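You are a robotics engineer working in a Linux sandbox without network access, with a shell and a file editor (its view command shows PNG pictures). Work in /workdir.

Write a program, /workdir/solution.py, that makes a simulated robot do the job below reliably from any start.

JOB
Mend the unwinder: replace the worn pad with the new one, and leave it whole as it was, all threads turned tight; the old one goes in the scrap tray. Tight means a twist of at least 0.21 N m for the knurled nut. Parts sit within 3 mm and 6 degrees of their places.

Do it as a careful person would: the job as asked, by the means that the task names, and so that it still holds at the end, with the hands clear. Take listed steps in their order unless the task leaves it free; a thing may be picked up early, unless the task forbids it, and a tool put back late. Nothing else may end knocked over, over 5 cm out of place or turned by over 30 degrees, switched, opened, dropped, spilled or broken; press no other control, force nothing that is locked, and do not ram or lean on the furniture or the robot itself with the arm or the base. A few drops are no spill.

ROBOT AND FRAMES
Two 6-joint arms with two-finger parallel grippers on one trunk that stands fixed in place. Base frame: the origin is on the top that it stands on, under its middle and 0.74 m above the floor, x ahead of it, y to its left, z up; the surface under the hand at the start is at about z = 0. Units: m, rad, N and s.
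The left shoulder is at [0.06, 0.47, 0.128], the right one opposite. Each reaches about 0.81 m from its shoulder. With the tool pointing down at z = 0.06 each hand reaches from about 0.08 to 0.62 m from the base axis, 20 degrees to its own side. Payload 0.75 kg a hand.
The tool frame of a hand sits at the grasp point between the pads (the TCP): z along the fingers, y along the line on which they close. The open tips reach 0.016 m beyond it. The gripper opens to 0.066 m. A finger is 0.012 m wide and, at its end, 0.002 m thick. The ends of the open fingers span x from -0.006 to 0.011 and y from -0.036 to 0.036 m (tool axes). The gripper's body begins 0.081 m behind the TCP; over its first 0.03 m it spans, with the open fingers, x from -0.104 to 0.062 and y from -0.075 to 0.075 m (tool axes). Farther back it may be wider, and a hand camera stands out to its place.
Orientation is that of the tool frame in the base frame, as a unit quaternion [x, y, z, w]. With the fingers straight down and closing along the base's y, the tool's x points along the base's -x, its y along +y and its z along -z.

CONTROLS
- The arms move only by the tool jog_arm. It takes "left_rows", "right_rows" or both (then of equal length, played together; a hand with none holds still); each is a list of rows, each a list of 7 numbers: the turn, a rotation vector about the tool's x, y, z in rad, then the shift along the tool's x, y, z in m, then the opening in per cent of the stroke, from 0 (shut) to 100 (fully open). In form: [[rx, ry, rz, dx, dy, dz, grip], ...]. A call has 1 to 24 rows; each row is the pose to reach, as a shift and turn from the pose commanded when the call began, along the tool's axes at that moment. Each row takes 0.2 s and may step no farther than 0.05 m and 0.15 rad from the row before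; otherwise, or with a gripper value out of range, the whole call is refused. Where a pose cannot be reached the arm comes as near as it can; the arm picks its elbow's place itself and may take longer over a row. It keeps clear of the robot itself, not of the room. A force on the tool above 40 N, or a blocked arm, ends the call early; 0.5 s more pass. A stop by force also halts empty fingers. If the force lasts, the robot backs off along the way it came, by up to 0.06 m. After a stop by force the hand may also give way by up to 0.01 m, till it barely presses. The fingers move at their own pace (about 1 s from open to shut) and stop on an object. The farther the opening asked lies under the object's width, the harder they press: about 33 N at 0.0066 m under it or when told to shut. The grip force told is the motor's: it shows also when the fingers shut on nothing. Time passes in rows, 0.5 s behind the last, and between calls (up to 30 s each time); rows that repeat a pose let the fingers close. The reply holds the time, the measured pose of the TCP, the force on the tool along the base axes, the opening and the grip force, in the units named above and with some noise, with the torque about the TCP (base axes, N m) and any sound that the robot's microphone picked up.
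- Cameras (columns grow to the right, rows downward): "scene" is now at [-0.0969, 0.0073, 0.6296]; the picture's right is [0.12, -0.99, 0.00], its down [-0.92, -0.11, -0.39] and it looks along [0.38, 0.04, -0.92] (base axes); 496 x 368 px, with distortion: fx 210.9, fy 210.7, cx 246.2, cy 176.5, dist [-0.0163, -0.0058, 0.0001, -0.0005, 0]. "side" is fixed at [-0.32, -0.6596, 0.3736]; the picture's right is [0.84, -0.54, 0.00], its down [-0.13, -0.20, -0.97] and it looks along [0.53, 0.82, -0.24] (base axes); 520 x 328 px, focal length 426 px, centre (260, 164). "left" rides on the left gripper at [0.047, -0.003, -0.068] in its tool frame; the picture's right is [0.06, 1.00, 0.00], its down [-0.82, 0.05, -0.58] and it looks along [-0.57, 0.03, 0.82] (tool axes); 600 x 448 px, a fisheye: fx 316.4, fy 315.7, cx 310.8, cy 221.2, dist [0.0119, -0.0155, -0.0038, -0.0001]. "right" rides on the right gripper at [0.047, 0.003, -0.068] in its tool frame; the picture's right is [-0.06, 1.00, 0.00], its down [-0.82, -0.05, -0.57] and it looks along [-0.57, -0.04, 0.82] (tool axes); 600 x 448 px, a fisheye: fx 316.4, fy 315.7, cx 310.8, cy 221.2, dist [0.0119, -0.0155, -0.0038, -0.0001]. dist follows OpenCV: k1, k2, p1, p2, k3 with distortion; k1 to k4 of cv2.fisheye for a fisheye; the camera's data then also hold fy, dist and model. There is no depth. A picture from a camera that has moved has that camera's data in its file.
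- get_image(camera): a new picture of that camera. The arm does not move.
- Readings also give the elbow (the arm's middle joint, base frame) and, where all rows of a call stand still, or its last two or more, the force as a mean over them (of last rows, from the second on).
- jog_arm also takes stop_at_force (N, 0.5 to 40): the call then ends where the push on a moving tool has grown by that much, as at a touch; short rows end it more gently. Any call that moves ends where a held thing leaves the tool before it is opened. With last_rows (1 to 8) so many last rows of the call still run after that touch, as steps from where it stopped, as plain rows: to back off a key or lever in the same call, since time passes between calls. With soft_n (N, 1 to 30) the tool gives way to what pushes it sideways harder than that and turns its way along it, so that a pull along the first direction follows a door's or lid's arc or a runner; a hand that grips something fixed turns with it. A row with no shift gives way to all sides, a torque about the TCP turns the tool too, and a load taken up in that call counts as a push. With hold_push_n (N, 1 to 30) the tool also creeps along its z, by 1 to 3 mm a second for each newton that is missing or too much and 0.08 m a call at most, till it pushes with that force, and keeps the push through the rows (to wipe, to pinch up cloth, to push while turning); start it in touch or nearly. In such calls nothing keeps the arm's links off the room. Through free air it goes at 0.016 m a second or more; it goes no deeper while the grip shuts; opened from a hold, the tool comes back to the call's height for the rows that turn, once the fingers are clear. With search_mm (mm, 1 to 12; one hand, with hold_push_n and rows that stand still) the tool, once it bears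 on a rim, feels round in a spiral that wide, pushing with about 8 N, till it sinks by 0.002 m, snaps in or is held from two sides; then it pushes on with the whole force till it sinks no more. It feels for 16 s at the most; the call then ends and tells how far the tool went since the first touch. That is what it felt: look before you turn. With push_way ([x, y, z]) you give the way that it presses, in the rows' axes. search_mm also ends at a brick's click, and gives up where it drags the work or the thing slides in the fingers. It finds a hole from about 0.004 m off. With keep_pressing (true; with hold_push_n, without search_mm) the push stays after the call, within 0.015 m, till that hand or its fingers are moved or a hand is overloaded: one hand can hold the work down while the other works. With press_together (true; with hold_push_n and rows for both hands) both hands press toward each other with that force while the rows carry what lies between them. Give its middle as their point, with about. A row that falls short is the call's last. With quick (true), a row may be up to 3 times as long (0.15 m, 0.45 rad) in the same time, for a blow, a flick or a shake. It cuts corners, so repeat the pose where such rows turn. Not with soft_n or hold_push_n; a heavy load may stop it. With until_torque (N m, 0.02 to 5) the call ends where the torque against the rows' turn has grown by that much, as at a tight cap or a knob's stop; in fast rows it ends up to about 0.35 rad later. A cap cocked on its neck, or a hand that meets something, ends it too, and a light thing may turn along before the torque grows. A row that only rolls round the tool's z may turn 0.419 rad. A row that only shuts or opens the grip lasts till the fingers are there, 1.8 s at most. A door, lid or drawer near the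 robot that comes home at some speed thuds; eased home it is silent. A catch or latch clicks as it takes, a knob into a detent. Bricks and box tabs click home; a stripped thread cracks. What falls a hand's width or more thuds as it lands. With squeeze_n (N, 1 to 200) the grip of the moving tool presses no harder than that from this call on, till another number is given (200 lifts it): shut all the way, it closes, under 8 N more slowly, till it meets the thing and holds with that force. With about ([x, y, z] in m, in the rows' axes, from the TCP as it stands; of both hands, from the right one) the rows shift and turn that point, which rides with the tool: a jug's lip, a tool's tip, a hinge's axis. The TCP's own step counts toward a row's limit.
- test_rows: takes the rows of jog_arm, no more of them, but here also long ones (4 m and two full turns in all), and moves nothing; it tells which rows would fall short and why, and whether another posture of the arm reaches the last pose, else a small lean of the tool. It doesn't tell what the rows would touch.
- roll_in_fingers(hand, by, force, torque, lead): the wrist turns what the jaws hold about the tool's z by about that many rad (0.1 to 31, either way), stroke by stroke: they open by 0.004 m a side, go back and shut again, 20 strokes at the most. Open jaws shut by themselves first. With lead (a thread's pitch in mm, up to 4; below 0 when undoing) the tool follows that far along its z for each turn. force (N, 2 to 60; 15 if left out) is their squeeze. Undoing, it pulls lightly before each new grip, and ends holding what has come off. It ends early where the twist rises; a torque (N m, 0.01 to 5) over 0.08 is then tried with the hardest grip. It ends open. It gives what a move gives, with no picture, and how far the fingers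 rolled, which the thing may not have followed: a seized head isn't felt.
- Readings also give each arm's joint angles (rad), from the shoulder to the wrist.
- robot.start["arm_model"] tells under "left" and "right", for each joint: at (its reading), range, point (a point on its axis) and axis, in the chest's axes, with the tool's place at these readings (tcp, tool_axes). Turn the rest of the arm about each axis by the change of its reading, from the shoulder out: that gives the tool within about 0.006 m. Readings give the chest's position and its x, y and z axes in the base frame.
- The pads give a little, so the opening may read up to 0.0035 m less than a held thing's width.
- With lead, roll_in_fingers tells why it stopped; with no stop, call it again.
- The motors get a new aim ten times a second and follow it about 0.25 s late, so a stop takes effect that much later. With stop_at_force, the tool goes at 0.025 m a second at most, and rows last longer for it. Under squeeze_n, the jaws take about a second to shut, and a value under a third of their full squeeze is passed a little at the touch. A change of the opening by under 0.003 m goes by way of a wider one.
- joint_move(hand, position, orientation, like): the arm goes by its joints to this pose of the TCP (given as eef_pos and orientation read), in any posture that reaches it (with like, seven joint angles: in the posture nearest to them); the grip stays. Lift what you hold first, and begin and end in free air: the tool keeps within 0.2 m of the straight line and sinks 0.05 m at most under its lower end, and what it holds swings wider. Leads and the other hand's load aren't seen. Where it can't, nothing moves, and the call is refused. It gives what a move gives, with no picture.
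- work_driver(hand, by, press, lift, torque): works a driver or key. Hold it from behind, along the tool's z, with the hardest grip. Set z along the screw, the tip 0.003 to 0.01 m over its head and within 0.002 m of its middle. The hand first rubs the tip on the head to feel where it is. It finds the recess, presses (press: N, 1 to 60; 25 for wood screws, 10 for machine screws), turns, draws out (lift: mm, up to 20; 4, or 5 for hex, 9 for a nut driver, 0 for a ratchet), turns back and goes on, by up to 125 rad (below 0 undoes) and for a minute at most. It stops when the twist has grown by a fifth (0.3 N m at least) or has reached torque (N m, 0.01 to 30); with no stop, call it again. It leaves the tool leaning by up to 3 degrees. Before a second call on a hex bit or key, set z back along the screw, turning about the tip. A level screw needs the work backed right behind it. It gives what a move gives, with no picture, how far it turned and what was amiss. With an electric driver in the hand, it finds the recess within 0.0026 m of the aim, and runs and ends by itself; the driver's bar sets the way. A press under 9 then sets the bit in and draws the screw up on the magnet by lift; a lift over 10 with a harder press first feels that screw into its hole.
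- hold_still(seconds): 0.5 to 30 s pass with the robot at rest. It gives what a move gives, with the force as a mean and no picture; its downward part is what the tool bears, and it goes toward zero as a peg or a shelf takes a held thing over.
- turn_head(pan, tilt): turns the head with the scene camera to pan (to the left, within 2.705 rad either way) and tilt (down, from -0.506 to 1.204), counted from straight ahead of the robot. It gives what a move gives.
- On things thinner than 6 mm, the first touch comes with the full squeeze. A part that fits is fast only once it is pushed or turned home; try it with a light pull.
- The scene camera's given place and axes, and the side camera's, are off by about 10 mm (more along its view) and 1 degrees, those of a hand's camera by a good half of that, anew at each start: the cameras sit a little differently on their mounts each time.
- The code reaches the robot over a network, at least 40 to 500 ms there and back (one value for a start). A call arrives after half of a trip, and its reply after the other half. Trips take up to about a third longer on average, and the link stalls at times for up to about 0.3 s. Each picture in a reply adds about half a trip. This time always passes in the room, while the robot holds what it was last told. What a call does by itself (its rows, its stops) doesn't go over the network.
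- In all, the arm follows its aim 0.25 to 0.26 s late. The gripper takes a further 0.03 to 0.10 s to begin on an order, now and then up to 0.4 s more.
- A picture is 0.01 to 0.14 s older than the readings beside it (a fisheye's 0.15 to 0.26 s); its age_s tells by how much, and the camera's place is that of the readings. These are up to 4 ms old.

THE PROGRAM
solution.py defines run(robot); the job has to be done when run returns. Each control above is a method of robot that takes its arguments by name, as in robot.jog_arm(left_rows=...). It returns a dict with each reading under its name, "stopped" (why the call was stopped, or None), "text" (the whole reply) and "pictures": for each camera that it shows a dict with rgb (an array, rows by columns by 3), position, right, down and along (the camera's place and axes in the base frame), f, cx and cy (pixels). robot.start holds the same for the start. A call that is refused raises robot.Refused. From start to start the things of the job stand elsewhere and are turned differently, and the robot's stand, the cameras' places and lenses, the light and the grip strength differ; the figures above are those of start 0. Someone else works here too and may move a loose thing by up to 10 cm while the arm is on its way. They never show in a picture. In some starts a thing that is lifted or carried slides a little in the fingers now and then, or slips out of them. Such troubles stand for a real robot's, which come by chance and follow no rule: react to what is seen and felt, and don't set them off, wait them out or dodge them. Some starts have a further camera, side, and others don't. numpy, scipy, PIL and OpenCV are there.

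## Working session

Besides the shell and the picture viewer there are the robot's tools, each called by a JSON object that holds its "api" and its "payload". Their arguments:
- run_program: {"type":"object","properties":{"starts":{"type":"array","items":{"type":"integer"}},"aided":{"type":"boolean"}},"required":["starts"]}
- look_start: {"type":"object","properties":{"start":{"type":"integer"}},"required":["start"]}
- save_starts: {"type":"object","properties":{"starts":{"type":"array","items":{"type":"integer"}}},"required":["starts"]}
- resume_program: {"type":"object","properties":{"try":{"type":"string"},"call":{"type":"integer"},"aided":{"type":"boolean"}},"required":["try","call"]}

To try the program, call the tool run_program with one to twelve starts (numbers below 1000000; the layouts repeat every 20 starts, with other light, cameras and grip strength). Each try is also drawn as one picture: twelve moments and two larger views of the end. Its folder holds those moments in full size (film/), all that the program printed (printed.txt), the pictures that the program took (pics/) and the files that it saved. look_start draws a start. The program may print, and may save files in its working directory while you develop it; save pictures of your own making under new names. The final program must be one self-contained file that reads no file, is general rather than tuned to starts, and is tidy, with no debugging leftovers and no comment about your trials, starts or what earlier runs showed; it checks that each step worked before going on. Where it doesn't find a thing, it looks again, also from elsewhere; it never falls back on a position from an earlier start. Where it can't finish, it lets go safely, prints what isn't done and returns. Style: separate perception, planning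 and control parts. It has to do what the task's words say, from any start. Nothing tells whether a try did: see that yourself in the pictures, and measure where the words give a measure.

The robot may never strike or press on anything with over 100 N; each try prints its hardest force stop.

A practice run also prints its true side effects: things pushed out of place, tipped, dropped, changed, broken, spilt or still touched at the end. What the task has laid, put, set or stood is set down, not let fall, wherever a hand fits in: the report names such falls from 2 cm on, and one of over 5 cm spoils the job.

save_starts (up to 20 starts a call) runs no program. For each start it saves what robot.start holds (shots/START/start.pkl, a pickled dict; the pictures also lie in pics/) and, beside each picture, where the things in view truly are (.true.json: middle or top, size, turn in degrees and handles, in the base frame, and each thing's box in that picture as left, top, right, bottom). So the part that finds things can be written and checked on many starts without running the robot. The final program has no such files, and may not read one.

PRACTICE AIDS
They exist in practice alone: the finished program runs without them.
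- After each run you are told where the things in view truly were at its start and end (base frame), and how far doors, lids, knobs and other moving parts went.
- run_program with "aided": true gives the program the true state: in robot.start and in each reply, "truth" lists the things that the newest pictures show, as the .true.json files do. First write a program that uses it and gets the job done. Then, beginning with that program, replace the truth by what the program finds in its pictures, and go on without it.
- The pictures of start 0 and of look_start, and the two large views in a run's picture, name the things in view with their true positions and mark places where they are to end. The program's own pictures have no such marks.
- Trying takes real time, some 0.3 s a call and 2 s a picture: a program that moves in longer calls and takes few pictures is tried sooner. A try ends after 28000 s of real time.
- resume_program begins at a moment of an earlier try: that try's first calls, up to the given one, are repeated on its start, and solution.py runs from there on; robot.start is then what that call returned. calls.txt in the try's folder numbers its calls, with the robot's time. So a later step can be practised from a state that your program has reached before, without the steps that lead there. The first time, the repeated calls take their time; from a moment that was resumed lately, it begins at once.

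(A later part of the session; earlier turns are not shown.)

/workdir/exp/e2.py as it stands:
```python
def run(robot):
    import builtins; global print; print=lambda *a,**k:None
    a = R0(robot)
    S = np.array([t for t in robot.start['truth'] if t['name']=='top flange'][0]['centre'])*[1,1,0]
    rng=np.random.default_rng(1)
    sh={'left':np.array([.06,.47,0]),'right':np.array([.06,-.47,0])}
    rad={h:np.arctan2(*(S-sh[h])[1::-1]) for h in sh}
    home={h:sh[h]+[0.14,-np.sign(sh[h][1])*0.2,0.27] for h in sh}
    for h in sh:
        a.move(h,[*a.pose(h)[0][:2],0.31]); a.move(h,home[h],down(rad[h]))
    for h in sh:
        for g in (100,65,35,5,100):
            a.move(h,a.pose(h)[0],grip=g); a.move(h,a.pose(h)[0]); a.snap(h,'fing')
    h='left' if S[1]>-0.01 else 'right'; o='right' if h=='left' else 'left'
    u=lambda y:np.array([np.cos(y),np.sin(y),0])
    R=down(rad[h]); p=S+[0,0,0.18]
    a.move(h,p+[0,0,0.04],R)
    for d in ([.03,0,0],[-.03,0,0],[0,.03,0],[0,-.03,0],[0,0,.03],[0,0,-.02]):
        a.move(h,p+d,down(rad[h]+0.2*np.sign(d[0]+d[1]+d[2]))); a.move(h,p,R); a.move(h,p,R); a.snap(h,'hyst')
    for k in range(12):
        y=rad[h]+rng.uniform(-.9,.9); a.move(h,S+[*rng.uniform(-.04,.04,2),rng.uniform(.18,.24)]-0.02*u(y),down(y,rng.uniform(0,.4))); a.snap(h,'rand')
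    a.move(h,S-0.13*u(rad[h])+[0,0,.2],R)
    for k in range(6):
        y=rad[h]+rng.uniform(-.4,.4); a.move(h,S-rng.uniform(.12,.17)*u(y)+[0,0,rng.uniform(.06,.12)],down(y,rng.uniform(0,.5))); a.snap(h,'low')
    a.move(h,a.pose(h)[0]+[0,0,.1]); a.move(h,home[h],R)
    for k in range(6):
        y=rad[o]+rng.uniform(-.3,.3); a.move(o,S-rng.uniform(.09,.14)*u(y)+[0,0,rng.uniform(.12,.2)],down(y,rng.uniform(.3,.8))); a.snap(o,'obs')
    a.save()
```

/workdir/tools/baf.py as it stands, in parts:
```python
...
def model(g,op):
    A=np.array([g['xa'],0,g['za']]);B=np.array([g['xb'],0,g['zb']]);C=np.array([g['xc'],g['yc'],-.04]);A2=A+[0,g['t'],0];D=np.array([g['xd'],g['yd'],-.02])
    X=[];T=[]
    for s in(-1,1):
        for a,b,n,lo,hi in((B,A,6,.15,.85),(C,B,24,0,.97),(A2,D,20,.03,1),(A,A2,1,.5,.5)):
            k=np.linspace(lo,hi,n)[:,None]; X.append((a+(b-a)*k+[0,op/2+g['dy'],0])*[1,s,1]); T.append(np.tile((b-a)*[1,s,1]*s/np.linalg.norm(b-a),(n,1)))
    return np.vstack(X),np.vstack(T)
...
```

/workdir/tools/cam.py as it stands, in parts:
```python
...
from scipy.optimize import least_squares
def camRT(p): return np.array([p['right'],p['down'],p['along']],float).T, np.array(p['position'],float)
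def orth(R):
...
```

View /workdir/view/a.png

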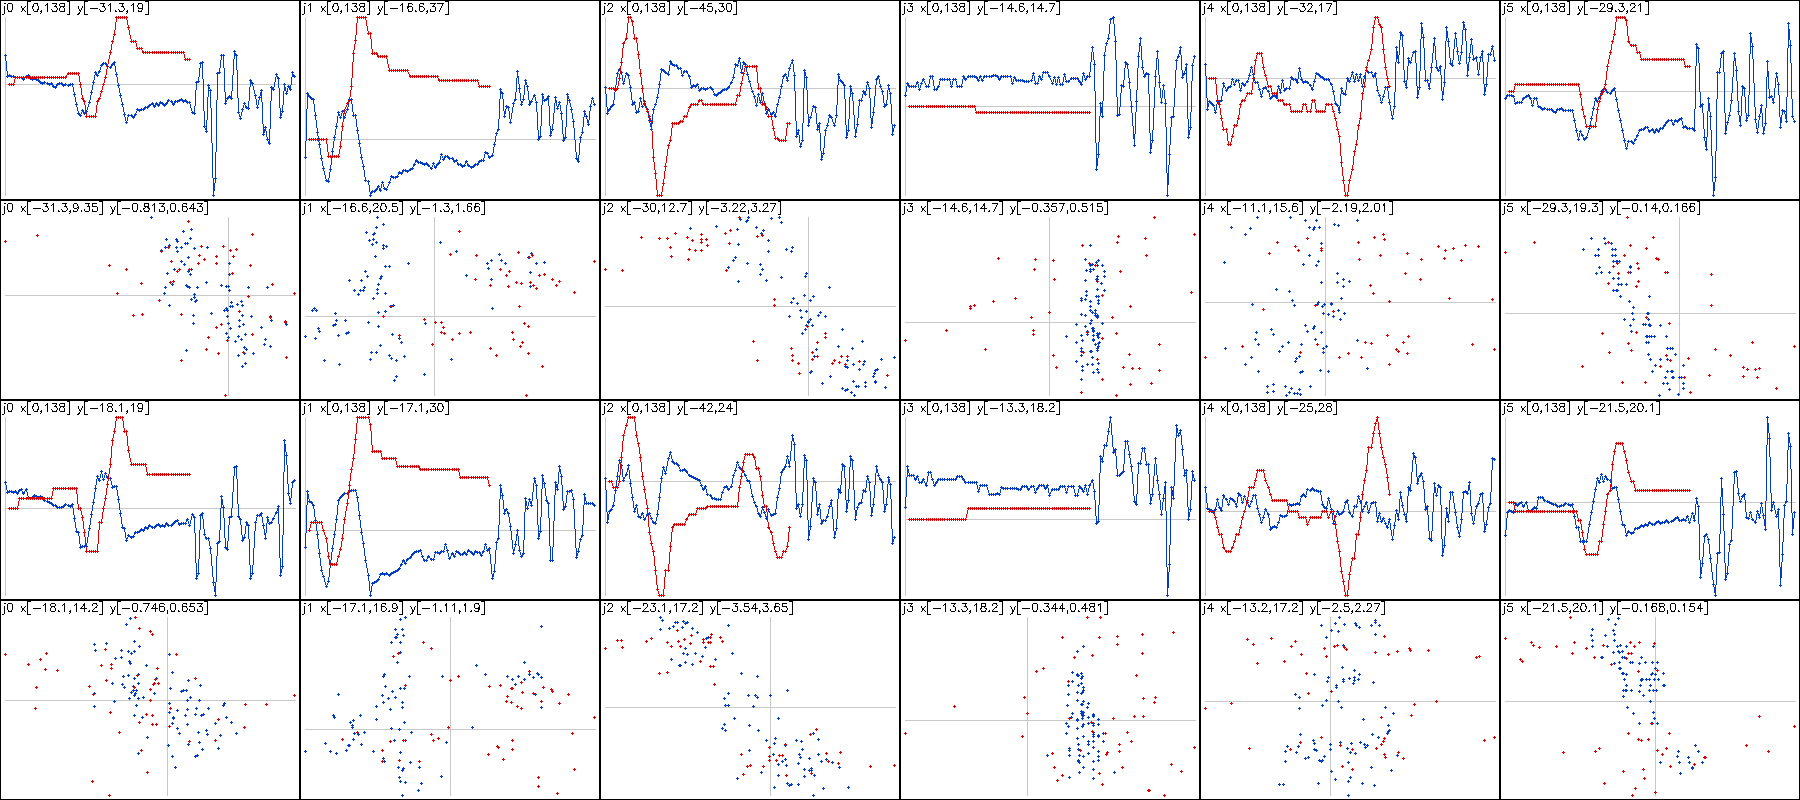

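```bash
cd /workdir; cat > src/00_geometry.py <<'E'
"""Replace the brake pad of the sticker unwinder.

The nut, sleeve, flange, roll and platter come off the spindle and are set down
on the table, the worn pad goes into the scrap tray, and the stack is rebuilt on
the new pad.  The arms' readings are some degrees off, so every pose is taken
from pictures: models of the things are fitted to the edges seen, and one filter
keeps the poses of the things, the cameras and the arms consistent.

Parts of this file: geometry, models, perception, planning, control, the job.
Units are m, rad, N and s; poses are 4 x 4 matrices in the base frame.
"""
from dataclasses import dataclass

import cv2
import numpy as np
from scipy import ndimage
from scipy.spatial import ConvexHull

HANDS = ("left", "right")
UP = np.array([0.0, 0.0, 1.0])


class Failure(Exception):
    """A step of the job could not be done."""


# ============================================================== geometry

def turn(vector):
    return cv2.Rodrigues(np.asarray(vector, float))[0]


def turn_vector(axes):
    spin = 0.5 * np.array([axes[2, 1] - axes[1, 2], axes[0, 2] - axes[2, 0], axes[1, 0] - axes[0, 1]])
    sine = np.linalg.norm(spin)
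    angle = np.arctan2(sine, 0.5 * (np.trace(axes) - 1))
    if angle > 3.0:
        return cv2.Rodrigues(np.ascontiguousarray(axes))[0].ravel()
    return spin * angle / max(sine, 1e-12)


def make_pose(position=(0, 0, 0), axes=np.eye(3)):
    left, _, right = np.linalg.svd(axes)
    pose = np.eye(4)
    pose[:3, :3], pose[:3, 3] = left @ right, position
    return pose


def inverse(pose):
    return make_pose(-pose[:3, 3] @ pose[:3, :3], pose[:3, :3].T)


def transform(pose, points):
    return np.asarray(points) @ pose[:3, :3].T + pose[:3, 3]


def shifted(pose, shift):
    return make_pose(pose[:3, 3] + shift, pose[:3, :3])


def raised(pose, height):
    return shifted(pose, height * UP)


def between(start, end, share):
    spin = turn_vector(end[:3, :3] @ start[:3, :3].T)
    return make_pose(start[:3, 3] + share * (end[:3, 3] - start[:3, 3]), turn(share * spin) @ start[:3, :3])


def gap(start, end):
    """Distance and angle between two poses."""
    return (np.linalg.norm(end[:3, 3] - start[:3, 3]),
            np.linalg.norm(turn_vector(end[:3, :3] @ start[:3, :3].T)))


def adjoint(pose):
    """Maps a twist (turn, shift) in the pose's own axes to one about the base origin."""
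    axes = pose[:3, :3]
    return np.block([[axes, np.zeros((3, 3))], [np.cross(pose[:3, 3], axes.T).T, axes]])


def heading(yaw):
    return np.array([np.cos(yaw), np.sin(yaw), 0.0])


def bearing(start, end):
    return np.arctan2(end[1] - start[1], end[0] - start[0])


def tool_axes(yaw, pitch=0.0):
    """Fingers down, camera behind them as seen along yaw; pitch leans the fingers forward."""
    return turn(yaw * UP) @ turn([0, np.pi - pitch, 0])


def tool_yaw(pose):
    return np.arctan2(-pose[0, 1], pose[1, 1])


def lean(pose):
    """Angle between a pose's z axis and the vertical."""
    return np.arccos(np.clip(pose[2, 2], -1, 1))


class Kinematics:
    """The six turning joints of one arm."""

    def __init__(self, model, chest):
        self.joints = [j for j, (low, high) in enumerate(model["range"]) if high > low]
        axes = np.array(model["axis"])[self.joints] @ chest[:3, :3].T
        self.axes = axes / np.linalg.norm(axes, axis=1, keepdims=True)
        self.points = transform(chest, np.array(model["point"])[self.joints])
        self.zero = np.array(model["at"])[self.joints]
        self.limits = np.array(model["range"])[self.joints]
        self.home = chest @ make_pose(model["tcp"], np.array(model["tool_axes"]).T)
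        self.shoulder = self.points[1]

    def forward(self, angles):
        """The tool's pose, and each joint's twist about the base origin as columns."""
        moved, axes, points = np.eye(4), [], []
        for axis, point, angle in zip(self.axes, self.points, angles - self.zero):
            axes.append(moved[:3, :3] @ axis)
            points.append(transform(moved, point))
            step = np.eye(4)
            step[:3, :3] = turn(axis * angle)
            step[:3, 3] = point - step[:3, :3] @ point
            moved = moved @ step
        return moved @ self.home, np.vstack([np.transpose(axes), np.cross(points, axes).T])

    def solve(self, pose, seed):
        """Joint angles near the seed that give the pose, or None."""
        angles = np.array(seed, float)
        for _ in range(40):
            now, twists = self.forward(angles)
            error = np.r_[0.2 * turn_vector(pose[:3, :3] @ now[:3, :3].T), pose[:3, 3] - now[:3, 3]]
            if np.abs(error).max() < 2e-5:
                inside = (angles > self.limits[:, 0] + 0.03) & (angles < self.limits[:, 1] - 0.03)
                return angles if inside.all() else None
            slope = np.vstack([0.2 * twists[:3], twists[3:] + np.cross(twists[:3].T, now[:3, 3]).T])
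            step = np.linalg.solve(slope.T @ slope + 1e-5 * np.eye(6), slope.T @ error)
            angles += step / max(1.0, np.abs(step).max() / 0.3)
        return None
E
cat > src/10_models.py <<'E'


# ================================================================ models

def ring_samples(centre, radius, height, count):
    angles = np.arange(count) * 2 * np.pi / count
    outward = np.c_[np.cos(angles), np.sin(angles), np.zeros(count)]
    return np.r_[centre, height] + radius * outward, np.cross(UP, outward), outward


def line_samples(start, end, count):
    start, end = np.asarray(start, float), np.asarray(end, float)
    shares = (np.arange(count)[:, None] + 0.5) / count
    return start + shares * (end - start), np.tile((end - start) / np.linalg.norm(end - start), (count, 1))


def joined(pieces):
    """Stacks pieces of (points, tangents, weight) into three arrays."""
    return (np.vstack([piece[0] for piece in pieces]), np.vstack([piece[1] for piece in pieces]),
            np.concatenate([np.broadcast_to(piece[2], len(piece[0])) for piece in pieces]))


@dataclass(frozen=True)
class Solid:
    """Upright cylinders (radius, bottom, top[, x, y]), a bore, and a slab with rounded edges."""
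    cylinders: tuple = ()
    bore: float = 0.0
    slab: tuple = ()  # x from, x to, y from, y to, height, rounding

    @property
    def height(self):
        return max(cylinder[2] for cylinder in self.cylinders)

    @property
    def radius(self):
        return max(cylinder[0] for cylinder in self.cylinders)

    def edges(self, eye, pixel):
        """Points, tangents and weights of the edges facing the eye; pixel is a pixel's size there."""
        pieces = self._slab_edges(eye, pixel) if self.slab else []
        for radius, bottom, top, *centre in self.cylinders:
            pieces += self._cylinder_edges(np.array(centre or [0, 0]), radius, bottom, top, eye, pixel)
        if self.bore and eye[2] > self.height:
            count = int(np.clip(2 * self.bore / pixel, 8, 60))
            pieces.append((*ring_samples([0, 0], self.bore, self.height, count)[:2], 0.7))
        return joined(pieces)

    @staticmethod
    def _cylinder_edges(centre, radius, bottom, top, eye, pixel):
        pieces = []
        for height, face_seen in ((top, eye[2] > top), (bottom, eye[2] < bottom)):
            points, tangents, outward = ring_samples(centre, radius, height, int(np.clip(1.6 * radius / pixel, 8, 120)))
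            sight = eye - points
            wall_slant = np.sum(sight * outward, axis=1) / np.linalg.norm(sight, axis=1)
            outline = (wall_slant > 0) != face_seen
            crease = face_seen & (wall_slant * (top - bottom) > 5 * pixel)
            pieces.append((points[outline], tangents[outline], 1.0))
            pieces.append((points[crease], tangents[crease], 0.5))
        away = np.linalg.norm(eye[:2] - centre)
        if away > radius:
            count = int((top - bottom) * away / np.linalg.norm(eye - np.r_[centre, top]) / (3 * pixel))
            for side in (-1, 1) if count else ():
                foot = np.r_[centre, 0] + radius * heading(bearing(centre, eye) + side * np.arccos(radius / away))
                pieces.append((*line_samples(foot + bottom * UP, foot + top * UP, count), 1.0))
        return pieces

    def _slab_edges(self, eye, pixel):
        x0, x1, y0, y1, height, rounding = self.slab
        corners = np.array([[x0, y0, 0], [x1, y0, 0], [x1, y1, 0], [x0, y1, 0]])
        pieces = []
        for start, end in zip(corners, np.roll(corners, -1, axis=0)):
            length = np.linalg.norm(end - start)
            along = (end - start) / length
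            outward = np.cross(along, UP)
            beyond = (eye - start) @ outward
            level = rounding if beyond > 0 else height - rounding
            grazing = (eye[2] - level) * outward - (beyond + rounding) * UP
            offset = level * UP + rounding * (grazing / np.linalg.norm(grazing) - outward)
            count = int(np.clip(length / (6 * pixel), 6, 50))
            pieces.append((*line_samples(start + offset + 0.008 * along, end + offset - 0.008 * along, count), 1.0))
        return pieces

    def hides(self, points, eye):
        """Which points lie behind a cylinder as seen from the eye."""
        hidden = np.zeros(len(points), bool)
        sight = eye - points
        rise = np.where(np.abs(sight[:, 2]) < 1e-9, 1e-9, sight[:, 2])
        run = np.sum(sight[:, :2] ** 2, axis=1) + 1e-15
        for radius, bottom, top, *centre in self.cylinders:
            offset = points[:, :2] - (centre or [0, 0])
            middle = -np.sum(offset * sight[:, :2], axis=1) / run
            spread = middle ** 2 - (np.sum(offset ** 2, axis=1) - (radius - 3e-4) ** 2) / run
            half = np.sqrt(np.maximum(spread, 0))
            ends = (np.array([[bottom + 3e-4], [top - 3e-4]]) - points[:, 2]) / rise
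            enter = np.maximum(np.maximum(middle - half, ends.min(axis=0)), 0)
            leave = np.minimum(np.minimum(middle + half, ends.max(axis=0)), 1)
            hidden |= leave > enter
        return hidden


@dataclass(frozen=True)
class Fingers:
    """Both fingers at one opening, in the tool frame."""
    opening: float

    REACH = 0.016
    OUTLINE = (  # of the finger on +y as the hand's camera sees it: from, to, samples
        ((-0.0001, 0.0, 0.016), (0.0084, 0.0, 0.016), 8),
        ((-0.0213, 0.0057, -0.040), (-0.0008, 0.0, 0.016), 28),
        ((0.0091, 0.0016, 0.016), (0.0161, 0.0177, -0.020), 22))
    HULL = ConvexHull([(x, y, z) for xs, ys, z in (((-0.0018, 0.0101), (-0.0008, 0.0026), 0.017),
                                                   ((-0.0150, 0.0171), (0.0027, 0.0187), -0.020),
                                                   ((-0.0320, 0.0320), (0.0070, 0.0380), -0.065))
                       for x in xs for y in ys])

    def _placed(self, points, side):
        return (np.asarray(points) + [0, self.opening / 2, 0]) * [1, side, 1]

    def corners(self):
        return np.vstack([self._placed(self.HULL.points, side) for side in (-1, 1)])

    def edges(self, eye, pixel):
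        return joined([(*line_samples(self._placed(start, side), self._placed(end, side), count), 1.0)
                       for side in (-1, 1) for start, end, count in self.OUTLINE])

    def hides(self, points, eye):
        hidden = np.zeros(len(points), bool)
        normals, offsets = self.HULL.equations[:, :3], self.HULL.equations[:, 3]
        for side in (-1, 1):
            outside = (points * [1, side, 1] - [0, self.opening / 2, 0]) @ normals.T + offsets
            rate = ((eye - points) * [1, side, 1]) @ normals.T + 1e-12
            crossing = -outside / rate
            hidden |= np.where(rate < 0, crossing, 0).max(axis=1) < np.where(rate > 0, crossing, 1).min(axis=1)
        return hidden


@dataclass(frozen=True)
class Part:
    """A part of the stack, with its origin in the middle of its underside."""
    name: str
    solid: Solid
    seat: float        # height of its underside in the assembled unwinder
    width: float       # across the place where it is gripped
    grip_height: float  # of the TCP over its underside
    pitch: float = 0.0  # of the tool, so that the gripper's body passes beside the spindle


SPINDLE_TOP = 0.129
UNWINDER = Solid(cylinders=((0.004, 0.026, SPINDLE_TOP), (0.019, 0.008, 0.026), (0.0055, 0.008, 0.049, 0.028, -0.0985)),
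                 slab=(-0.0602, 0.0602, -0.1154, 0.0754, 0.0077, 0.003))
TRAY = Solid(slab=(-0.05, 0.05, -0.065, 0.065, 0.025, 0.001))
TRAY_FLOOR = 0.004
PAD = Solid(((0.027, 0.0, 0.010),), bore=0.005)

NUT = Part("nut", Solid(((0.0155, 0.0055, 0.017), (0.008, 0.0, 0.0055)), bore=0.0042), 0.117, 0.031, 0.0185)
SLEEVE = Part("sleeve", Solid(((0.0105, 0.0, 0.018),), bore=0.005), 0.099, 0.021, 0.0195)
FLANGE = Part("flange", Solid(((0.05, 0.0, 0.004), (0.014, 0.004, 0.019)), bore=0.005), 0.080, 0.028, 0.0225)
ROLL = Part("roll", Solid(((0.029, 0.0, 0.040),), bore=0.014), 0.040, 0.058, 0.036)
PLATTER = Part("platter", Solid(((0.05, 0.0, 0.004), (0.012, 0.004, 0.038)), bore=0.005), 0.036, 0.024, 0.034)
WORN_PAD = Part("worn pad", PAD, 0.026, 0.054, 0.020, pitch=0.45)
NEW_PAD = Part("new pad", PAD, 0.026, 0.054, 0.020, pitch=0.45)
STACK = (PLATTER, ROLL, FLANGE, SLEEVE, NUT)
PARTS = (WORN_PAD, NEW_PAD) + STACK
E
cat > src/20_perception.py <<'E'


# ============================================================ perception

class Picture:
    """One picture with its lens."""

    def __init__(self, shot):
        self.rgb = np.ascontiguousarray(shot["rgb"])
        self.lab = cv2.GaussianBlur(cv2.cvtColor(self.rgb.astype(np.float32) / 255, cv2.COLOR_RGB2Lab), (0, 0), 0.6)
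        self.focal = np.array([shot["f"], shot.get("fy", shot["f"])])
        self.centre = np.array([shot["cx"], shot["cy"]])
        self.size = np.array(self.rgb.shape[1::-1])
        self.fisheye = shot.get("model") == "fisheye"
        self.dist = np.array(shot.get("dist", np.zeros(5)), float)
        self.told_pose = make_pose(shot["position"], np.transpose([shot["right"], shot["down"], shot["along"]]))

    def project(self, points):
        """Pixels of points given in the camera's axes."""
        flat, depth = points[..., :2], points[..., 2:]
        if self.fisheye:
            away = np.linalg.norm(flat, axis=-1, keepdims=True) + 1e-12
            angle = np.minimum(np.arctan2(away, depth), 1.3)
            return self.centre + self.focal * flat / away * angle * np.polyval([*self.dist[::-1], 1], angle ** 2)
        k1, k2, p1, p2, k3 = self.dist
        flat = flat / np.maximum(depth, 1e-3)
        square = np.minimum(np.sum(flat ** 2, axis=-1, keepdims=True), 3.0)
        bent = flat * (np.polyval([k3, k2, k1, 1], square) + 2 * (flat @ [[p2], [p1]])) + square * [p2, p1]
        return self.centre + self.focal * bent

    def shows(self, pixels):
        inside = np.all((pixels > 4) & (pixels < self.size - 5), axis=-1)
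        if self.fisheye:
            inside &= np.linalg.norm(pixels - self.centre, axis=-1) < 0.98 * self.focal[0]
        return inside

    def sample(self, image, pixels):
        return cv2.remap(image, pixels.astype(np.float32), None, cv2.INTER_LINEAR, borderMode=cv2.BORDER_REPLICATE)

    def nearest_edges(self, pixels, normals, spread):
        """Offset along each normal of the likeliest edge, and that edge's contrast."""
        steps = np.arange(-2 * int(2.5 * spread + 2), 2 * int(2.5 * spread + 2) + 1) / 2
        lines = pixels[:, None] + steps[:, None] * normals[:, None]
        along = (normals[:, ::-1] * [-1, 1])[:, None]
        colours = sum(self.sample(self.lab, lines + side * along) for side in (-1.2, 0, 1.2)) / 3
        contrast = np.linalg.norm(colours[:, 2:] - colours[:, :-2], axis=2)
        before, here, after, steps = contrast[:, :-2], contrast[:, 1:-1], contrast[:, 2:], steps[2:-2]
        merit = ((here >= before) & (here > after)) * np.minimum(here, 25) * np.exp(-0.5 * (steps / spread) ** 2)
        best = np.arange(len(pixels)), merit.argmax(axis=1)
        bend = np.minimum(before[best] - 2 * here[best] + after[best], -1e-6)
        finer = np.clip(0.25 * (before[best] - after[best]) / bend, -0.25, 0.25)
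        return steps[best[1]] + finer, here[best] * (merit[best] > 0)

    def edge_support(self, pixels, normals):
        """Mean contrast across each row of trial edge pixels."""
        smooth = cv2.GaussianBlur(self.lab, (0, 0), 1.3)
        across = sum(self.sample(cv2.Sobel(smooth, -1, *order, ksize=1), pixels) * normals[:, axis, None]
                     for axis, order in enumerate(((1, 0), (0, 1))))
        return np.mean(np.minimum(np.linalg.norm(across, axis=2), 10) * self.shows(pixels), axis=1)


@dataclass
class Edges:
    """Model edges as one camera should see them."""
    points: np.ndarray   # in the camera's axes
    pixels: np.ndarray
    normals: np.ndarray  # in the picture
    weights: np.ndarray
    slopes: np.ndarray   # pixels along the normal for each entry of the state
    sway: np.ndarray     # shift of their middle, in the camera's axes, for each entry of the state


class World:
    """Where everything is believed to be, with one covariance over all of it.

    A hand's state is the offsets of its joints from their readings; any other
    frame's state is a small twist of its pose relative to its parent.
    """

    CAMERAS = {"left": "left camera", "right": "right camera", "scene": "scene camera"}
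    EDGE_NOISE = 1.5  # pixels; neighbouring samples share their errors

    def __init__(self, kinematics, angles):
        self.kinematics = kinematics
        self.angles = dict(angles)
        self.offsets = {hand: np.zeros(6) for hand in HANDS}
        self.shapes = {"unwinder": UNWINDER, "tray": TRAY, **{part.name: part.solid for part in PARTS}}
        self.parents, self.locals = {}, {}
        names = [*HANDS, *self.CAMERAS.values(), *self.shapes]
        self.slots = {name: slice(6 * index, 6 * index + 6) for index, name in enumerate(names)}
        self.covariance = np.zeros((6 * len(names),) * 2)
        for hand in HANDS:
            tool, twists = kinematics[hand].forward(self.angles[hand])
            at_tcp = np.linalg.solve(adjoint(tool), twists)[3:]
            self.covariance[self.slots[hand], self.slots[hand]] = np.linalg.inv(
                np.eye(6) / 0.05 ** 2 + at_tcp.T @ at_tcp / 0.007 ** 2)

    def put(self, name, parent, local, turn_doubt, shift_doubt):
        """Sets a frame's pose anew, with standard deviations along its own axes."""
        self.parents[name], self.locals[name] = parent, local
        self.covariance[self.slots[name]] = self.covariance[:, self.slots[name]] = 0
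        self.doubt(name, np.r_[np.broadcast_to(turn_doubt, 3), np.broadcast_to(shift_doubt, 3)])

    def forget(self, name):
        self.parents.pop(name, None)
        self.locals.pop(name, None)

    def doubt(self, name, deviations):
        self.covariance[self.slots[name], self.slots[name]] += np.diag(np.square(deviations))

    def read_arm(self, hand, angles, opening):
        """Takes new readings; a joint that has moved may have crossed its play or bent otherwise."""
        travel = np.abs(angles - self.angles[hand])
        self.doubt(hand, 0.0002 + np.minimum(travel, 0.0025) + 0.008 * np.sqrt(travel))
        self.angles[hand], self.shapes[hand] = angles, Fingers(opening)

    def children(self, parent):
        return [name for name, own in self.parents.items() if own == parent and name in self.shapes]

    def frame(self, name):
        """A frame's pose, and its twist about the base origin for each entry of the state."""
        twists = np.zeros((6, len(self.covariance)))
        if name is None:
            return np.eye(4), twists
        if name in HANDS:
            pose, twists[:, self.slots[name]] = self.kinematics[name].forward(self.angles[name] + self.offsets[name])
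            return pose, twists
        parent, twists = self.frame(self.parents[name])
        pose = parent @ self.locals[name]
        twists[:, self.slots[name]] = adjoint(pose)
        return pose, twists

    def pose(self, name):
        return self.frame(name)[0]

    def position(self, name):
        return self.pose(name)[:3, 3]

    def state(self):
        return dict(self.offsets), dict(self.locals), dict(self.parents), self.covariance.copy()

    def restore(self, state):
        self.offsets, self.locals, self.parents = (dict(entry) for entry in state[:3])
        self.covariance = state[3].copy()

    def _shift_state(self, step):
        for hand in HANDS:
            self.offsets[hand] = self.offsets[hand] + step[self.slots[hand]]
        for name, local in self.locals.items():
            twist = step[self.slots[name]]
            self.locals[name] = local @ make_pose(twist[3:], turn(twist[:3]))

    def hidden(self, points, eye, but=()):
        """Which points (base frame) are covered by a known thing or by fingers."""
        hidden = np.zeros(len(points), bool)
        for name, shape in self.shapes.items():
            if name not in but and (name in HANDS or name in self.locals):
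                back = inverse(self.pose(name))
                hidden |= shape.hides(transform(back, points), transform(back, eye))
        return hidden

    def edges(self, picture, camera, names):
        """The visible edges of the named things, or None where there are too few."""
        eye_pose, eye_twists = self.frame(self.CAMERAS[camera])
        eye, to_camera = eye_pose[:3, 3], inverse(eye_pose)
        pieces, twists = [], []
        for name in names:
            pose, own_twists = self.frame(name)
            pixel = np.linalg.norm(pose[:3, 3] - eye) / picture.focal[0]
            points, tangents, weights = self.shapes[name].edges(transform(inverse(pose), eye), pixel)
            pieces.append((transform(pose, points), tangents @ pose[:3, :3].T, weights))
            twists.append(own_twists - eye_twists)
        owners = np.repeat(np.arange(len(names)), [len(piece[0]) for piece in pieces])
        points, tangents, weights = joined(pieces)
        seen = picture.shows(picture.project(transform(to_camera, points)))
        seen &= ~self.hidden(points, eye, but=set(names) & set(HANDS))
        if seen.sum() < 12:
            return None
        points, tangents, weights, twists = points[seen], tangents[seen], weights[seen], np.array(twists)[owners[seen]]
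        local = transform(to_camera, points)
        pixels = picture.project(local)
        lens = np.stack([picture.project(local + 1e-5 * axis) - pixels for axis in eye_pose[:3, :3]], axis=2) / 1e-5
        normals = np.einsum("nij,nj->ni", lens, tangents)[:, ::-1] * [1, -1]
        normals /= np.linalg.norm(normals, axis=1, keepdims=True) + 1e-12
        pull = np.einsum("ni,nij->nj", normals, lens)
        slopes = np.einsum("ni,nij->nj", np.c_[np.cross(points, pull), pull], twists)
        twist = twists.mean(axis=0)
        sway = to_camera[:3, :3] @ (twist[3:] + np.cross(twist[:3].T, points.mean(axis=0)).T)
        return Edges(local, pixels, normals, weights, slopes, sway)

    def _search(self, picture, edges):
        """Slides the edges over their likely range; gives the best offset of each along its normal."""
        variances, axes = np.linalg.eigh(edges.sway @ self.covariance @ edges.sway.T)
        deviations = np.sqrt(np.maximum(variances, 1e-12))
        every = max(1, len(edges.points) // 100)
        points, normals = edges.points[::every], edges.normals[::every]
        ranges = []
        for deviation, axis in zip(deviations, axes.T):
            moved = picture.project(points + deviation * axis) - edges.pixels[::every]
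            count = int(min(3.2 * np.sqrt(np.mean(np.sum(moved * normals, axis=1) ** 2)) / 1.5, 14))
            ranges.append(np.linspace(-3.2, 3.2, 2 * count + 1) if count else np.zeros(1))
        grid = np.stack(np.meshgrid(*ranges), axis=-1).reshape(-1, 3)
        grid = grid[np.linalg.norm(grid, axis=1) < 3.9]
        shifts = (grid * deviations) @ axes.T
        support = picture.edge_support(picture.project(points + shifts[:, None]), normals)
        best = shifts[np.argmax(support * (1 - 0.012 * np.sum(grid ** 2, axis=1)))]
        return np.sum((picture.project(edges.points + best) - edges.pixels) * edges.normals, axis=1)

    def _solve(self, edges, offsets, weights, spread, so_far):
        """One robust filter step; gives the change of the state and the new covariance."""
        slopes, step = edges.slopes, np.zeros(len(so_far))
        left = np.zeros(len(offsets)) if spread > 3 else offsets
        for _ in range(4):
            trust = weights / (1 + (2 * left / spread) ** 2) / max(self.EDGE_NOISE, 0.7 * spread) ** 2
            posterior = np.linalg.solve(np.eye(len(step)) + self.covariance @ (slopes.T * trust) @ slopes, self.covariance)
            step = posterior @ (slopes.T @ (trust * (offsets + slopes @ so_far))) - so_far
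            left = offsets - slopes @ step
        return step, (posterior + posterior.T) / 2

    def fit(self, picture, camera, names, least=0.5):
        """Fits the named things to a picture.

        Gives the share of their edges that was found; under least, nothing is changed.
        """
        before, so_far, share = self.state(), np.zeros(len(self.covariance)), 0.0
        for spread in (None, 3.5, 2.5, 1.8, 1.3, 1.0, 1.0):
            edges = self.edges(picture, camera, names)
            if edges is None:
                share = 0.0
                break
            if spread is None:
                step, posterior = self._solve(edges, self._search(picture, edges), edges.weights, 4.0, so_far)
            else:
                offsets, contrast = picture.nearest_edges(edges.pixels, edges.normals, spread)
                weights = edges.weights * np.clip((contrast - 1.5) / 8, 0, 1)
                step, posterior = self._solve(edges, offsets, weights, spread, so_far)
                share = np.average((np.abs(offsets) < 1.0) & (contrast > 3), weights=edges.weights)
            self._shift_state(step)
            so_far += step
        if share < least or share == 0:
            self.restore(before)
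        else:
            self.covariance = posterior
        return share
E
```

```text
(no output)
```

```bash
cd /workdir; cat > src/40_control.py <<'E'


# =============================================================== control

FULL_OPENING = 0.066
ROW_TIME = 0.2
MOUNTS = {hand: make_pose([0.047, -0.0028 * side, -0.0685],
                          [[0.0597 * side, -0.8167, -0.5739], [0.9982, 0.049 * side, 0.0341 * side], [0, -0.5749, 0.8182]])
          for hand, side in zip(HANDS, (1, -1))}


class Rig:
    """The robot's calls, with every reading passed on to the world model."""

    def __init__(self, robot):
        self.robot, self.reading = robot, dict(robot.start)
        chest = make_pose(self.reading["chest position"], np.transpose(self.reading["chest axes"]))
        self.kinematics = {hand: Kinematics(self.reading["arm_model"][hand], chest) for hand in HANDS}
        self.world = World(self.kinematics, {hand: self.angles(hand) for hand in HANDS})
        for hand in HANDS:
            self.world.put(World.CAMERAS[hand], hand, MOUNTS[hand], 0.006, 0.0055)
            self.world.read_arm(hand, self.angles(hand), self.opening(hand))
        self.arms = {hand: Arm(self, hand) for hand in HANDS}

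    def angles(self, hand):
        return np.array(self.reading[f"{hand}_joint angles"])[self.kinematics[hand].joints]

    def opening(self, hand):
        return self.reading[f"{hand}_opening"]

    def call(self, control, moving, **arguments):
        """Makes a call that moves the given hand (or none)."""
        try:
            reply = getattr(self.robot, control)(**arguments)
        except self.robot.Refused as refusal:
            raise Failure(f"the robot refused {control}: {refusal}") from refusal
        self.reading.update(reply)
        for hand in HANDS:
            if hand == moving or np.abs(self.angles(hand) - self.world.angles[hand]).max() > 0.0025:
                self.world.read_arm(hand, self.angles(hand), self.opening(hand))
        return reply

    def picture(self, camera):
        return Picture(self.robot.get_image(camera=camera)["pictures"][camera])


class Arm:
    """Moves one hand to true poses.

    A joint only starts to move once its aim has crossed a dead band of friction,
    so each aim leads its joint by that band in the direction of travel.
    """

    DEAD_BAND = np.array([0.0065, 0.011, 0.009, 0.005, 0.002, 0.005])

    def __init__(self, rig, hand):
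        self.rig, self.hand, self.world = rig, hand, rig.world
        self.kinematics = rig.kinematics[hand]
        self.lead = np.zeros(6)
        self.grip = 100.0

    @property
    def pose(self):
        return self.world.pose(self.hand)

    @property
    def opening(self):
        return self.rig.opening(self.hand)

    def route(self, goals, speed):
        """Joint readings, one set for each row, along straight lines through the goals."""
        offsets = self.world.offsets[self.hand]
        start, angles, path = self.pose, self.world.angles[self.hand] + offsets, []
        for goal in goals:
            distance, angle = gap(start, goal)
            count = int(np.ceil(max(distance, 0.33 * angle) / (speed * ROW_TIME) + 1e-6))
            for share in np.arange(1, count + 1) / count:
                angles = self.kinematics.solve(between(start, goal, share), angles)
                if angles is None:
                    raise Failure(f"the {self.hand} hand cannot reach {np.round(goal[:3, 3], 3)}")
                path.append(angles - offsets)
            start = goal
        return path

    def move(self, *goals, speed=0.17, touching=False, **options):
        """Goes through the goals; gives the reason if the robot stopped on the way."""
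        path = self.route(goals, speed)
        for first in range(0, len(path), 21):
            stopped = self._play(path[first:first + 21], first + 21 >= len(path), touching, options)
            if stopped:
                return stopped
        return None

    def settle(self, goal, tolerance=0.0007, speed=0.05):
        """Goes to a goal in free air and corrects until it is there."""
        for _ in range(3):
            distance, angle = gap(self.pose, goal)
            if distance < tolerance and angle < 12 * tolerance:
                break
            stopped = self.move(goal, speed=speed)
            if stopped:
                return stopped
        return None

    def _play(self, path, rest, touching, options):
        start = self.world.angles[self.hand]
        place, lead, aims = start, self.lead, []
        for angles in path:
            going = np.abs(angles - place) > 0.0007
            lead = np.where(going, np.sign(angles - place) * self.DEAD_BAND, lead)
            place = np.where(going, angles, place)
            aims.append(place + lead)
        slack = lead * (rest and not touching)  # taken back at the end, or the joints would creep on
        if rest:
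            aims += [aims[-1], aims[-1], aims[-1] - slack]
        origin = inverse(self.kinematics.forward(start + self.lead)[0])
        steps = [origin @ self.kinematics.forward(aim)[0] for aim in aims]
        stopped = self._jog([[*turn_vector(step[:3, :3]), *step[:3, 3]] for step in steps], **options)
        end = self.world.angles[self.hand]
        self.lead = aims[-1] - end
        if stopped:
            self.lead = np.zeros(6)
        elif rest and not touching:
            slid = (np.abs(end - start) > 0.002) & (np.abs(place - end) < 0.02)
            self.lead = np.where(slid, lead - slack, self.lead)
        return stopped

    def _jog(self, rows, **options):
        rows = [[float(value) for value in (*row, self.grip)] for row in rows]
        return self.rig.call("jog_arm", self.hand, **{f"{self.hand}_rows": rows}, **options)["stopped"]

    def open_to(self, width, **options):
        start = self.world.angles[self.hand]
        self.grip = float(np.clip(100 * width / FULL_OPENING, 0, 100))
        self._jog(np.zeros((3, 6)), **options)
        self.lead = self.lead - (self.world.angles[self.hand] - start)

    def roll(self, by, **options):
        reply = self.rig.call("roll_in_fingers", self.hand, hand=self.hand, by=float(by), **options)
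        self.lead = np.zeros(6)
        return reply
E
cat > tools/shim.py <<'E'


# ------------------------------------------------------------ development shim
import pickle as _pickle, copy as _copy, time as _time
_LOG = {'fits': [], 'pics': [], 'calls': []}
_out = open('trace.txt', 'w', buffering=1)
def trace(*a): print(*a, file=_out)
def mm(v): return np.round(np.asarray(v) * 1000, 1).tolist()
def deg(v): return np.round(np.degrees(v), 1).tolist()
_TRUTH = {}
_TN = {'nut': 'knurled nut', 'sleeve': 'spacer sleeve', 'flange': 'top flange', 'roll': 'sticker roll', 'platter': 'spool platter', 'worn pad': 'worn pad', 'new pad': 'new pad', 'tray': 'scrap tray'}
def _truth(rep):
    _TRUTH.clear()
    for t in rep.get('truth', []): _TRUTH[t['name']] = t
def truth(n):
    t = _TRUTH.get(_TN.get(n, n)); return None if t is None else (mm(t['centre']), t['tilt'])
_call0 = Rig.call
def _call(self, control, moving, **a):
    rep = _call0(self, control, moving, **a); _truth(rep)
    _LOG['calls'].append((control, moving, a, {k: v for k, v in rep.items() if k not in ('pictures',)}))
    s = f"#{len(_LOG['calls']) + len(_LOG['pics'])} t={rep['t']} {control} {moving} " + str({k: (len(v) if k.endswith('rows') else v) for k, v in a.items()})
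    if moving:
        P = self.world.pose(moving); s += f" at {mm(P[:3,3])} yaw {deg(tool_yaw(P))} lean {deg(np.pi - lean(P))} open {mm(self.opening(moving))} F {rep[moving + '_wrist_force']}"
    if rep['stopped']: s += ' STOPPED ' + rep['stopped']
    known = ('left_', 'right_', 'chest', 'head', 't:', 'right joints', 'left joints', 'stopped')
    extra = [l for l in rep['text'].split('\n') if not l.startswith(known)]
    trace(s, *extra); return rep
Rig.call = _call
def _picture(self, camera):
    rep = self.robot.get_image(camera=camera); _truth(rep); shot = rep['pictures'][camera]
    p = Picture(shot); p.index = len(_LOG['pics']); _LOG['pics'].append({**shot, 'rgb': cv2.imencode('.png', shot['rgb'])[1], 'camera': camera, 'truth': rep.get('truth')})
    trace(f"#{len(_LOG['calls']) + len(_LOG['pics'])} picture p{p.index} {camera}"); return p
Rig.picture = _picture
_fit0 = World.fit
def _snapshot(w):
    s = w.state(); return dict(state=s[:3] + (s[3].astype(np.float32),), angles=dict(w.angles), openings={h: w.shapes[h].opening for h in HANDS})
def _fit(self, picture, camera, names, *a, **k):
    before = _snapshot(self); cam = self.CAMERAS[camera]; rel0 = inverse(self.pose(cam)) @ self.pose(names[-1]); p0 = self.pose(names[-1])
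    share = _fit0(self, picture, camera, names, *a, **k)
    rel1 = inverse(self.pose(cam)) @ self.pose(names[-1]); after = _snapshot(self); after['state'] = after['state'][:3] + (None,)
    _LOG['fits'].append(dict(pic=getattr(picture, 'index', None), camera=camera, names=list(names), before=before, after=after, share=share, a=a, k=k))
    d, r = gap(rel0, rel1); n = names[-1]; P = self.pose(n)
    s = f"    f{len(_LOG['fits']) - 1} p{getattr(picture, 'index', None)} {camera} {names[0]}{'+' * (len(names) - 1)} share {share:.2f} moved {mm(d)} {deg(r)}"
    if len(names) == 1 and n in _TN: s += f" mid {mm(transform(P, [0, 0, 0.0125 if n == 'tray' else self.shapes[n].height / 2]))} tilt {deg(P[:2, 2])} true {truth(n)}"
    trace(s); return share
World.fit = _fit
_run0 = run
def run(robot):
    _LOG['start'] = {k: v for k, v in robot.start.items() if k != 'pictures'}; _truth(robot.start)
    try: _run0(robot)
    finally:
        _pickle.dump(_LOG, open('log.pkl', 'wb')); _out.flush()
E
cat > exp/e4.py <<'E'

def run(robot):
    rig=Rig(robot); w=rig.world
    T={t['name']:t for t in robot.start['truth']}
    S=np.array(T['top flange']['centre'])*[1,1,0]
    w.put('unwinder',None,make_pose(S),[0,0,0.01],[0.001,0.001,0])
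    for p in (WORN_PAD,)+STACK: w.put(p.name,'unwinder',make_pose(p.seat*UP),0.002,0.0003)
    h='left' if S[1]>-0.01 else 'right'; o='right' if h=='left' else 'left'; A=rig.arms[h]; O=rig.arms[o]
    rad={k:bearing(rig.kinematics[k].shoulder,S) for k in HANDS}
    def see(k,names=None):
        pic=rig.picture(k); w.fit(pic,k,['unwinder']+w.children('unwinder'))
        for n in names or (): w.fit(pic,k,[n],0.4)
        return pic
    for k in HANDS:
        a=rig.arms[k]; a.move(raised(a.pose,0.02),make_pose(S-0.2*heading(rad[k])+0.25*UP,tool_axes(rad[k],0.2)))
        w.fit(rig.picture(k),k,[k]); a.open_to(0.02); w.fit(rig.picture(k),k,[k]); a.open_to(0.066)
    def watch(side=0,z=0.17,pitch=0.65,d=0.14):
        y=rad[o]+side; O.move(make_pose(S-d*heading(y)+z*UP,tool_axes(y,pitch)))
    watch(); see(o)
    A.move(make_pose(S-0.05*heading(rad[h])+0.23*UP,tool_axes(rad[h]))); see(h)
    A.move(make_pose(S+0.17*UP,tool_axes(rad[h]))); see(h)
    sg=1 if h=='left' else -1
    spots={'nut':[-.12,.14],'sleeve':[-.12,.22],'flange':[-.01,.25],'roll':[-.2,.2],'platter':[-.01,.14],'worn pad':[-.2,.1]}
    for part in STACK[::-1]+(WORN_PAD,):
        trace('=====',part.name)
        axes=tool_axes(rad[h],part.pitch); grip=lambda:make_pose(w.position(part.name)+part.grip_height*UP,axes)
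        A.open_to(min(.066,part.width+.02)); top=SPINDLE_TOP+0.03-part.seat-part.grip_height+0.01
        A.move(raised(grip(),max(top,0.03)+0.02)); A.move(raised(grip(),part.solid.height-part.grip_height+0.026),speed=0.06); see(h); A.settle(raised(grip(),part.solid.height-part.grip_height+0.024)); A.move(grip(),speed=0.03); see(h); A.settle(grip()); see(h); see(o)
        if part is NUT:
            for k in range(5):
                rep=A.roll(-31,lead=-1.25,force=25); see(o)
                if A.opening<0.0315: break
            A.grip=0
        else: A.open_to(0)
        loc=inverse(A.pose)@w.pose(part.name)
        if part is NUT: loc=make_pose([0,0,part.grip_height],tool_axes(0).T)
        w.put(part.name,h,loc,0.03,0.0015); see(h,[part.name])
        A.move(raised(A.pose,SPINDLE_TOP+0.012-w.position(part.name)[2]),speed=0.025); see(h,[part.name]); see(o,[part.name])
        held=inverse(w.locals[part.name]); trace('in hand',mm(w.locals[part.name][:3,3]),deg(w.locals[part.name][:3,2]))
        spot=S+np.r_[spots[part.name],0]*[1,sg,1]; y=bearing(rig.kinematics[h].shoulder,spot)
        goal=make_pose(spot,turn((y-tool_yaw(A.pose))*UP)@turn(bearing([0,0],w.pose(part.name)[:2,0])*UP))@held
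        A.move(raised(goal,0.14),raised(goal,0.012)); see(h,[part.name]); A.move(raised(goal,-0.001),speed=0.02,touching=True)
        trace('down',truth(part.name))
        A.open_to(min(.066,part.width+.02)); w.put(part.name,None,make_pose(spot),0.001,[0.004,0.004,0.0002])
        A.move(raised(A.pose,0.05),speed=0.06); w.fit(rig.picture(h),h,[part.name]); A.move(raised(A.pose,0.12)); 
        w.forget(part.name)
    A.move(make_pose(S-0.03*heading(rad[h])+0.17*UP,tool_axes(rad[h],0.3))); see(h)
    watch(0,0.1,0.9,0.08); see(o); A.move(make_pose([.2,.2*sg,.27],tool_axes(rad[h]))); see(h); see(o); rig.picture('scene')
E
cat > tools/build.sh <<'E'
#!/bin/bash
# build.sh exp/e4.py | dev | final
cd /workdir
case $1 in
 final) cat src/*.py > solution.py;;
 dev) cat src/*.py tools/shim.py $2 > solution.py;;
 *) cat $(ls src/*.py | grep -v 50_) $1 tools/shim.py > solution.py;;
esac
python3 -c "import ast;ast.parse(open('solution.py').read())"
E
chmod +x tools/build.sh; tools/build.sh exp/e4.py
cat > tools/dev.py <<'E'
import sys,glob,pickle,types,numpy as np,cv2
np.set_printoptions(suppress=True,linewidth=200)
M=types.ModuleType('sol'); sys.modules['sol']=M
exec(compile(''.join(open(f).read() for f in sorted(glob.glob('/workdir/src/*.py'))),'sol','exec'),M.__dict__)
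globals().update({k:v for k,v in M.__dict__.items() if not k.startswith('__')})
def mm(v): return np.round(np.asarray(v)*1000,1).tolist()
def deg(v): return np.round(np.degrees(v),1).tolist()
class Log:
    def __init__(s,run):
        s.L=pickle.load(open(f'/workdir/runs/{run}/log.pkl','rb')); s.fits=s.L['fits']
        s.rig=Rig(types.SimpleNamespace(start=s.L['start'])); s.w=s.rig.world
    def pic(s,i):
        p=s.L['pics'][i]; return Picture({**p,'rgb':cv2.imdecode(p['rgb'],1)})
    def load(s,i,when='before'):
        f=s.fits[i]; b=f[when]; st=b['state']; s.w.restore(st[:3]+((st[3] if st[3] is not None else f['before']['state'][3]).astype(float),)); s.w.angles=dict(b['angles'])
        for h in HANDS: s.w.shapes[h]=Fingers(b['openings'][h])
        return f,s.pic(f['pic'])
def overlay(w,pic,camera,names,z=2,box=None,label='',gamma=0.8,dots=True):
    im=cv2.resize((255*(pic.rgb/255)**gamma).astype(np.uint8),None,fx=z,fy=z,interpolation=cv2.INTER_CUBIC); e=w.edges(pic,camera,names); c=np.array([300,200])
    if e is not None:
        off,con=pic.nearest_edges(e.pixels,e.normals,1.0); c=(e.pixels.min(0)+e.pixels.max(0))/2
        for u,ok in zip(e.pixels,(abs(off)<1)&(con>3)):
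            if dots: cv2.circle(im,(int(((u[0]+.5)*z-.5)*16),int(((u[1]+.5)*z-.5)*16)),16,(0,255,0) if ok else (255,0,255),-1,cv2.LINE_AA,4)
    if box: im=cv2.getRectSubPix(im,box,(float(int(c[0]*z)),float(int(c[1]*z))))
    cv2.putText(im,label,(4,14),0,0.5,(255,255,0),1); return im
def sheet(ims,cols,f='/workdir/view/a.png'):
    ims=list(ims)
    while len(ims)%cols: ims.append(np.zeros_like(ims[0]))
    cv2.imwrite(f,np.vstack([np.hstack(ims[i:i+cols]) for i in range(0,len(ims),cols)])[...,::-1])
E
cat > tools/show.py <<'E'
# show.py run zoom w h cols f12 f13 p4 ...
import sys; sys.path.insert(0,'/workdir/tools')
from dev import *
L=Log(sys.argv[1]); z=float(sys.argv[2]); box=(int(sys.argv[3]),int(sys.argv[4])); ims=[]
for a in sys.argv[6:]:
    i=int(a[1:])
    if a[0]=='p':
        im=L.pic(i).rgb; k=min(box[0]/im.shape[1],box[1]/im.shape[0]); r=cv2.resize(im,None,fx=k,fy=k,interpolation=cv2.INTER_AREA if k<1 else cv2.INTER_CUBIC); im=np.zeros((box[1],box[0],3),np.uint8); im[:r.shape[0],:r.shape[1]]=r[:box[1],:box[0]]
        cv2.putText(im,a,(4,14),0,0.5,(255,255,0),1); ims.append(im); continue
    f,pic=L.load(i,'before' if a[0] in'br' else 'after'); sh=f['share']
    if a[0]=='r': sh=L.w.fit(pic,f['camera'],f['names'],0.01)
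    ims.append(overlay(L.w,pic,f['camera'],f['names'],z,box,f"{a} {f['camera']} {f['names'][-1]} {sh:.2f}",dots=a[0]!='c'))
sheet(ims,int(sys.argv[5]))
E
python3 - <<'E'
import sys; sys.path.insert(0,'/workdir/tools')
from dev import *
import time
# offline check of the fitter on saved starts: fingers
for s in range(0,20,3):
    st=pickle.load(open(f'/workdir/shots/{s}/start.pkl','rb')); rig=Rig(types.SimpleNamespace(start=st)); t=time.time()
    print(s,[(round(rig.world.fit(Picture(st['pictures'][h]),h,[h]),2),mm(rig.world.locals[h+' camera'][:3,3]-MOUNTS[h][:3,3])) for h in HANDS],round(time.time()-t,2))
E
```

```text
0 [(np.float64(1.0), [4.1, 1.4, 2.5]), (np.float64(1.0), [7.8, 0.0, -10.8])] 0.84
3 [(np.float64(1.0), [10.1, -2.4, -6.3]), (np.float64(1.0), [3.5, 2.6, -8.7])] 0.61
6 [(np.float64(1.0), [1.2, -4.1, 2.6]), (np.float64(0.98), [0.9, 0.3, -2.6])] 0.78
9 [(np.float64(0.97), [2.4, -4.2, 5.9]), (np.float64(1.0), [-2.8, -0.6, 6.1])] 0.8
12 [(np.float64(0.96), [-11.1, 3.9, 7.9]), (np.float64(0.98), [4.6, -3.7, -14.3])] 0.75
15 [(np.float64(0.99), [-2.9, 0.1, 9.0]), (np.float64(1.0), [-7.9, 0.8, -0.7])] 0.69
18 [(np.float64(1.0), [-2.6, 1.4, -1.3]), (np.float64(1.0), [4.6, 6.7, -6.8])] 0.8
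```

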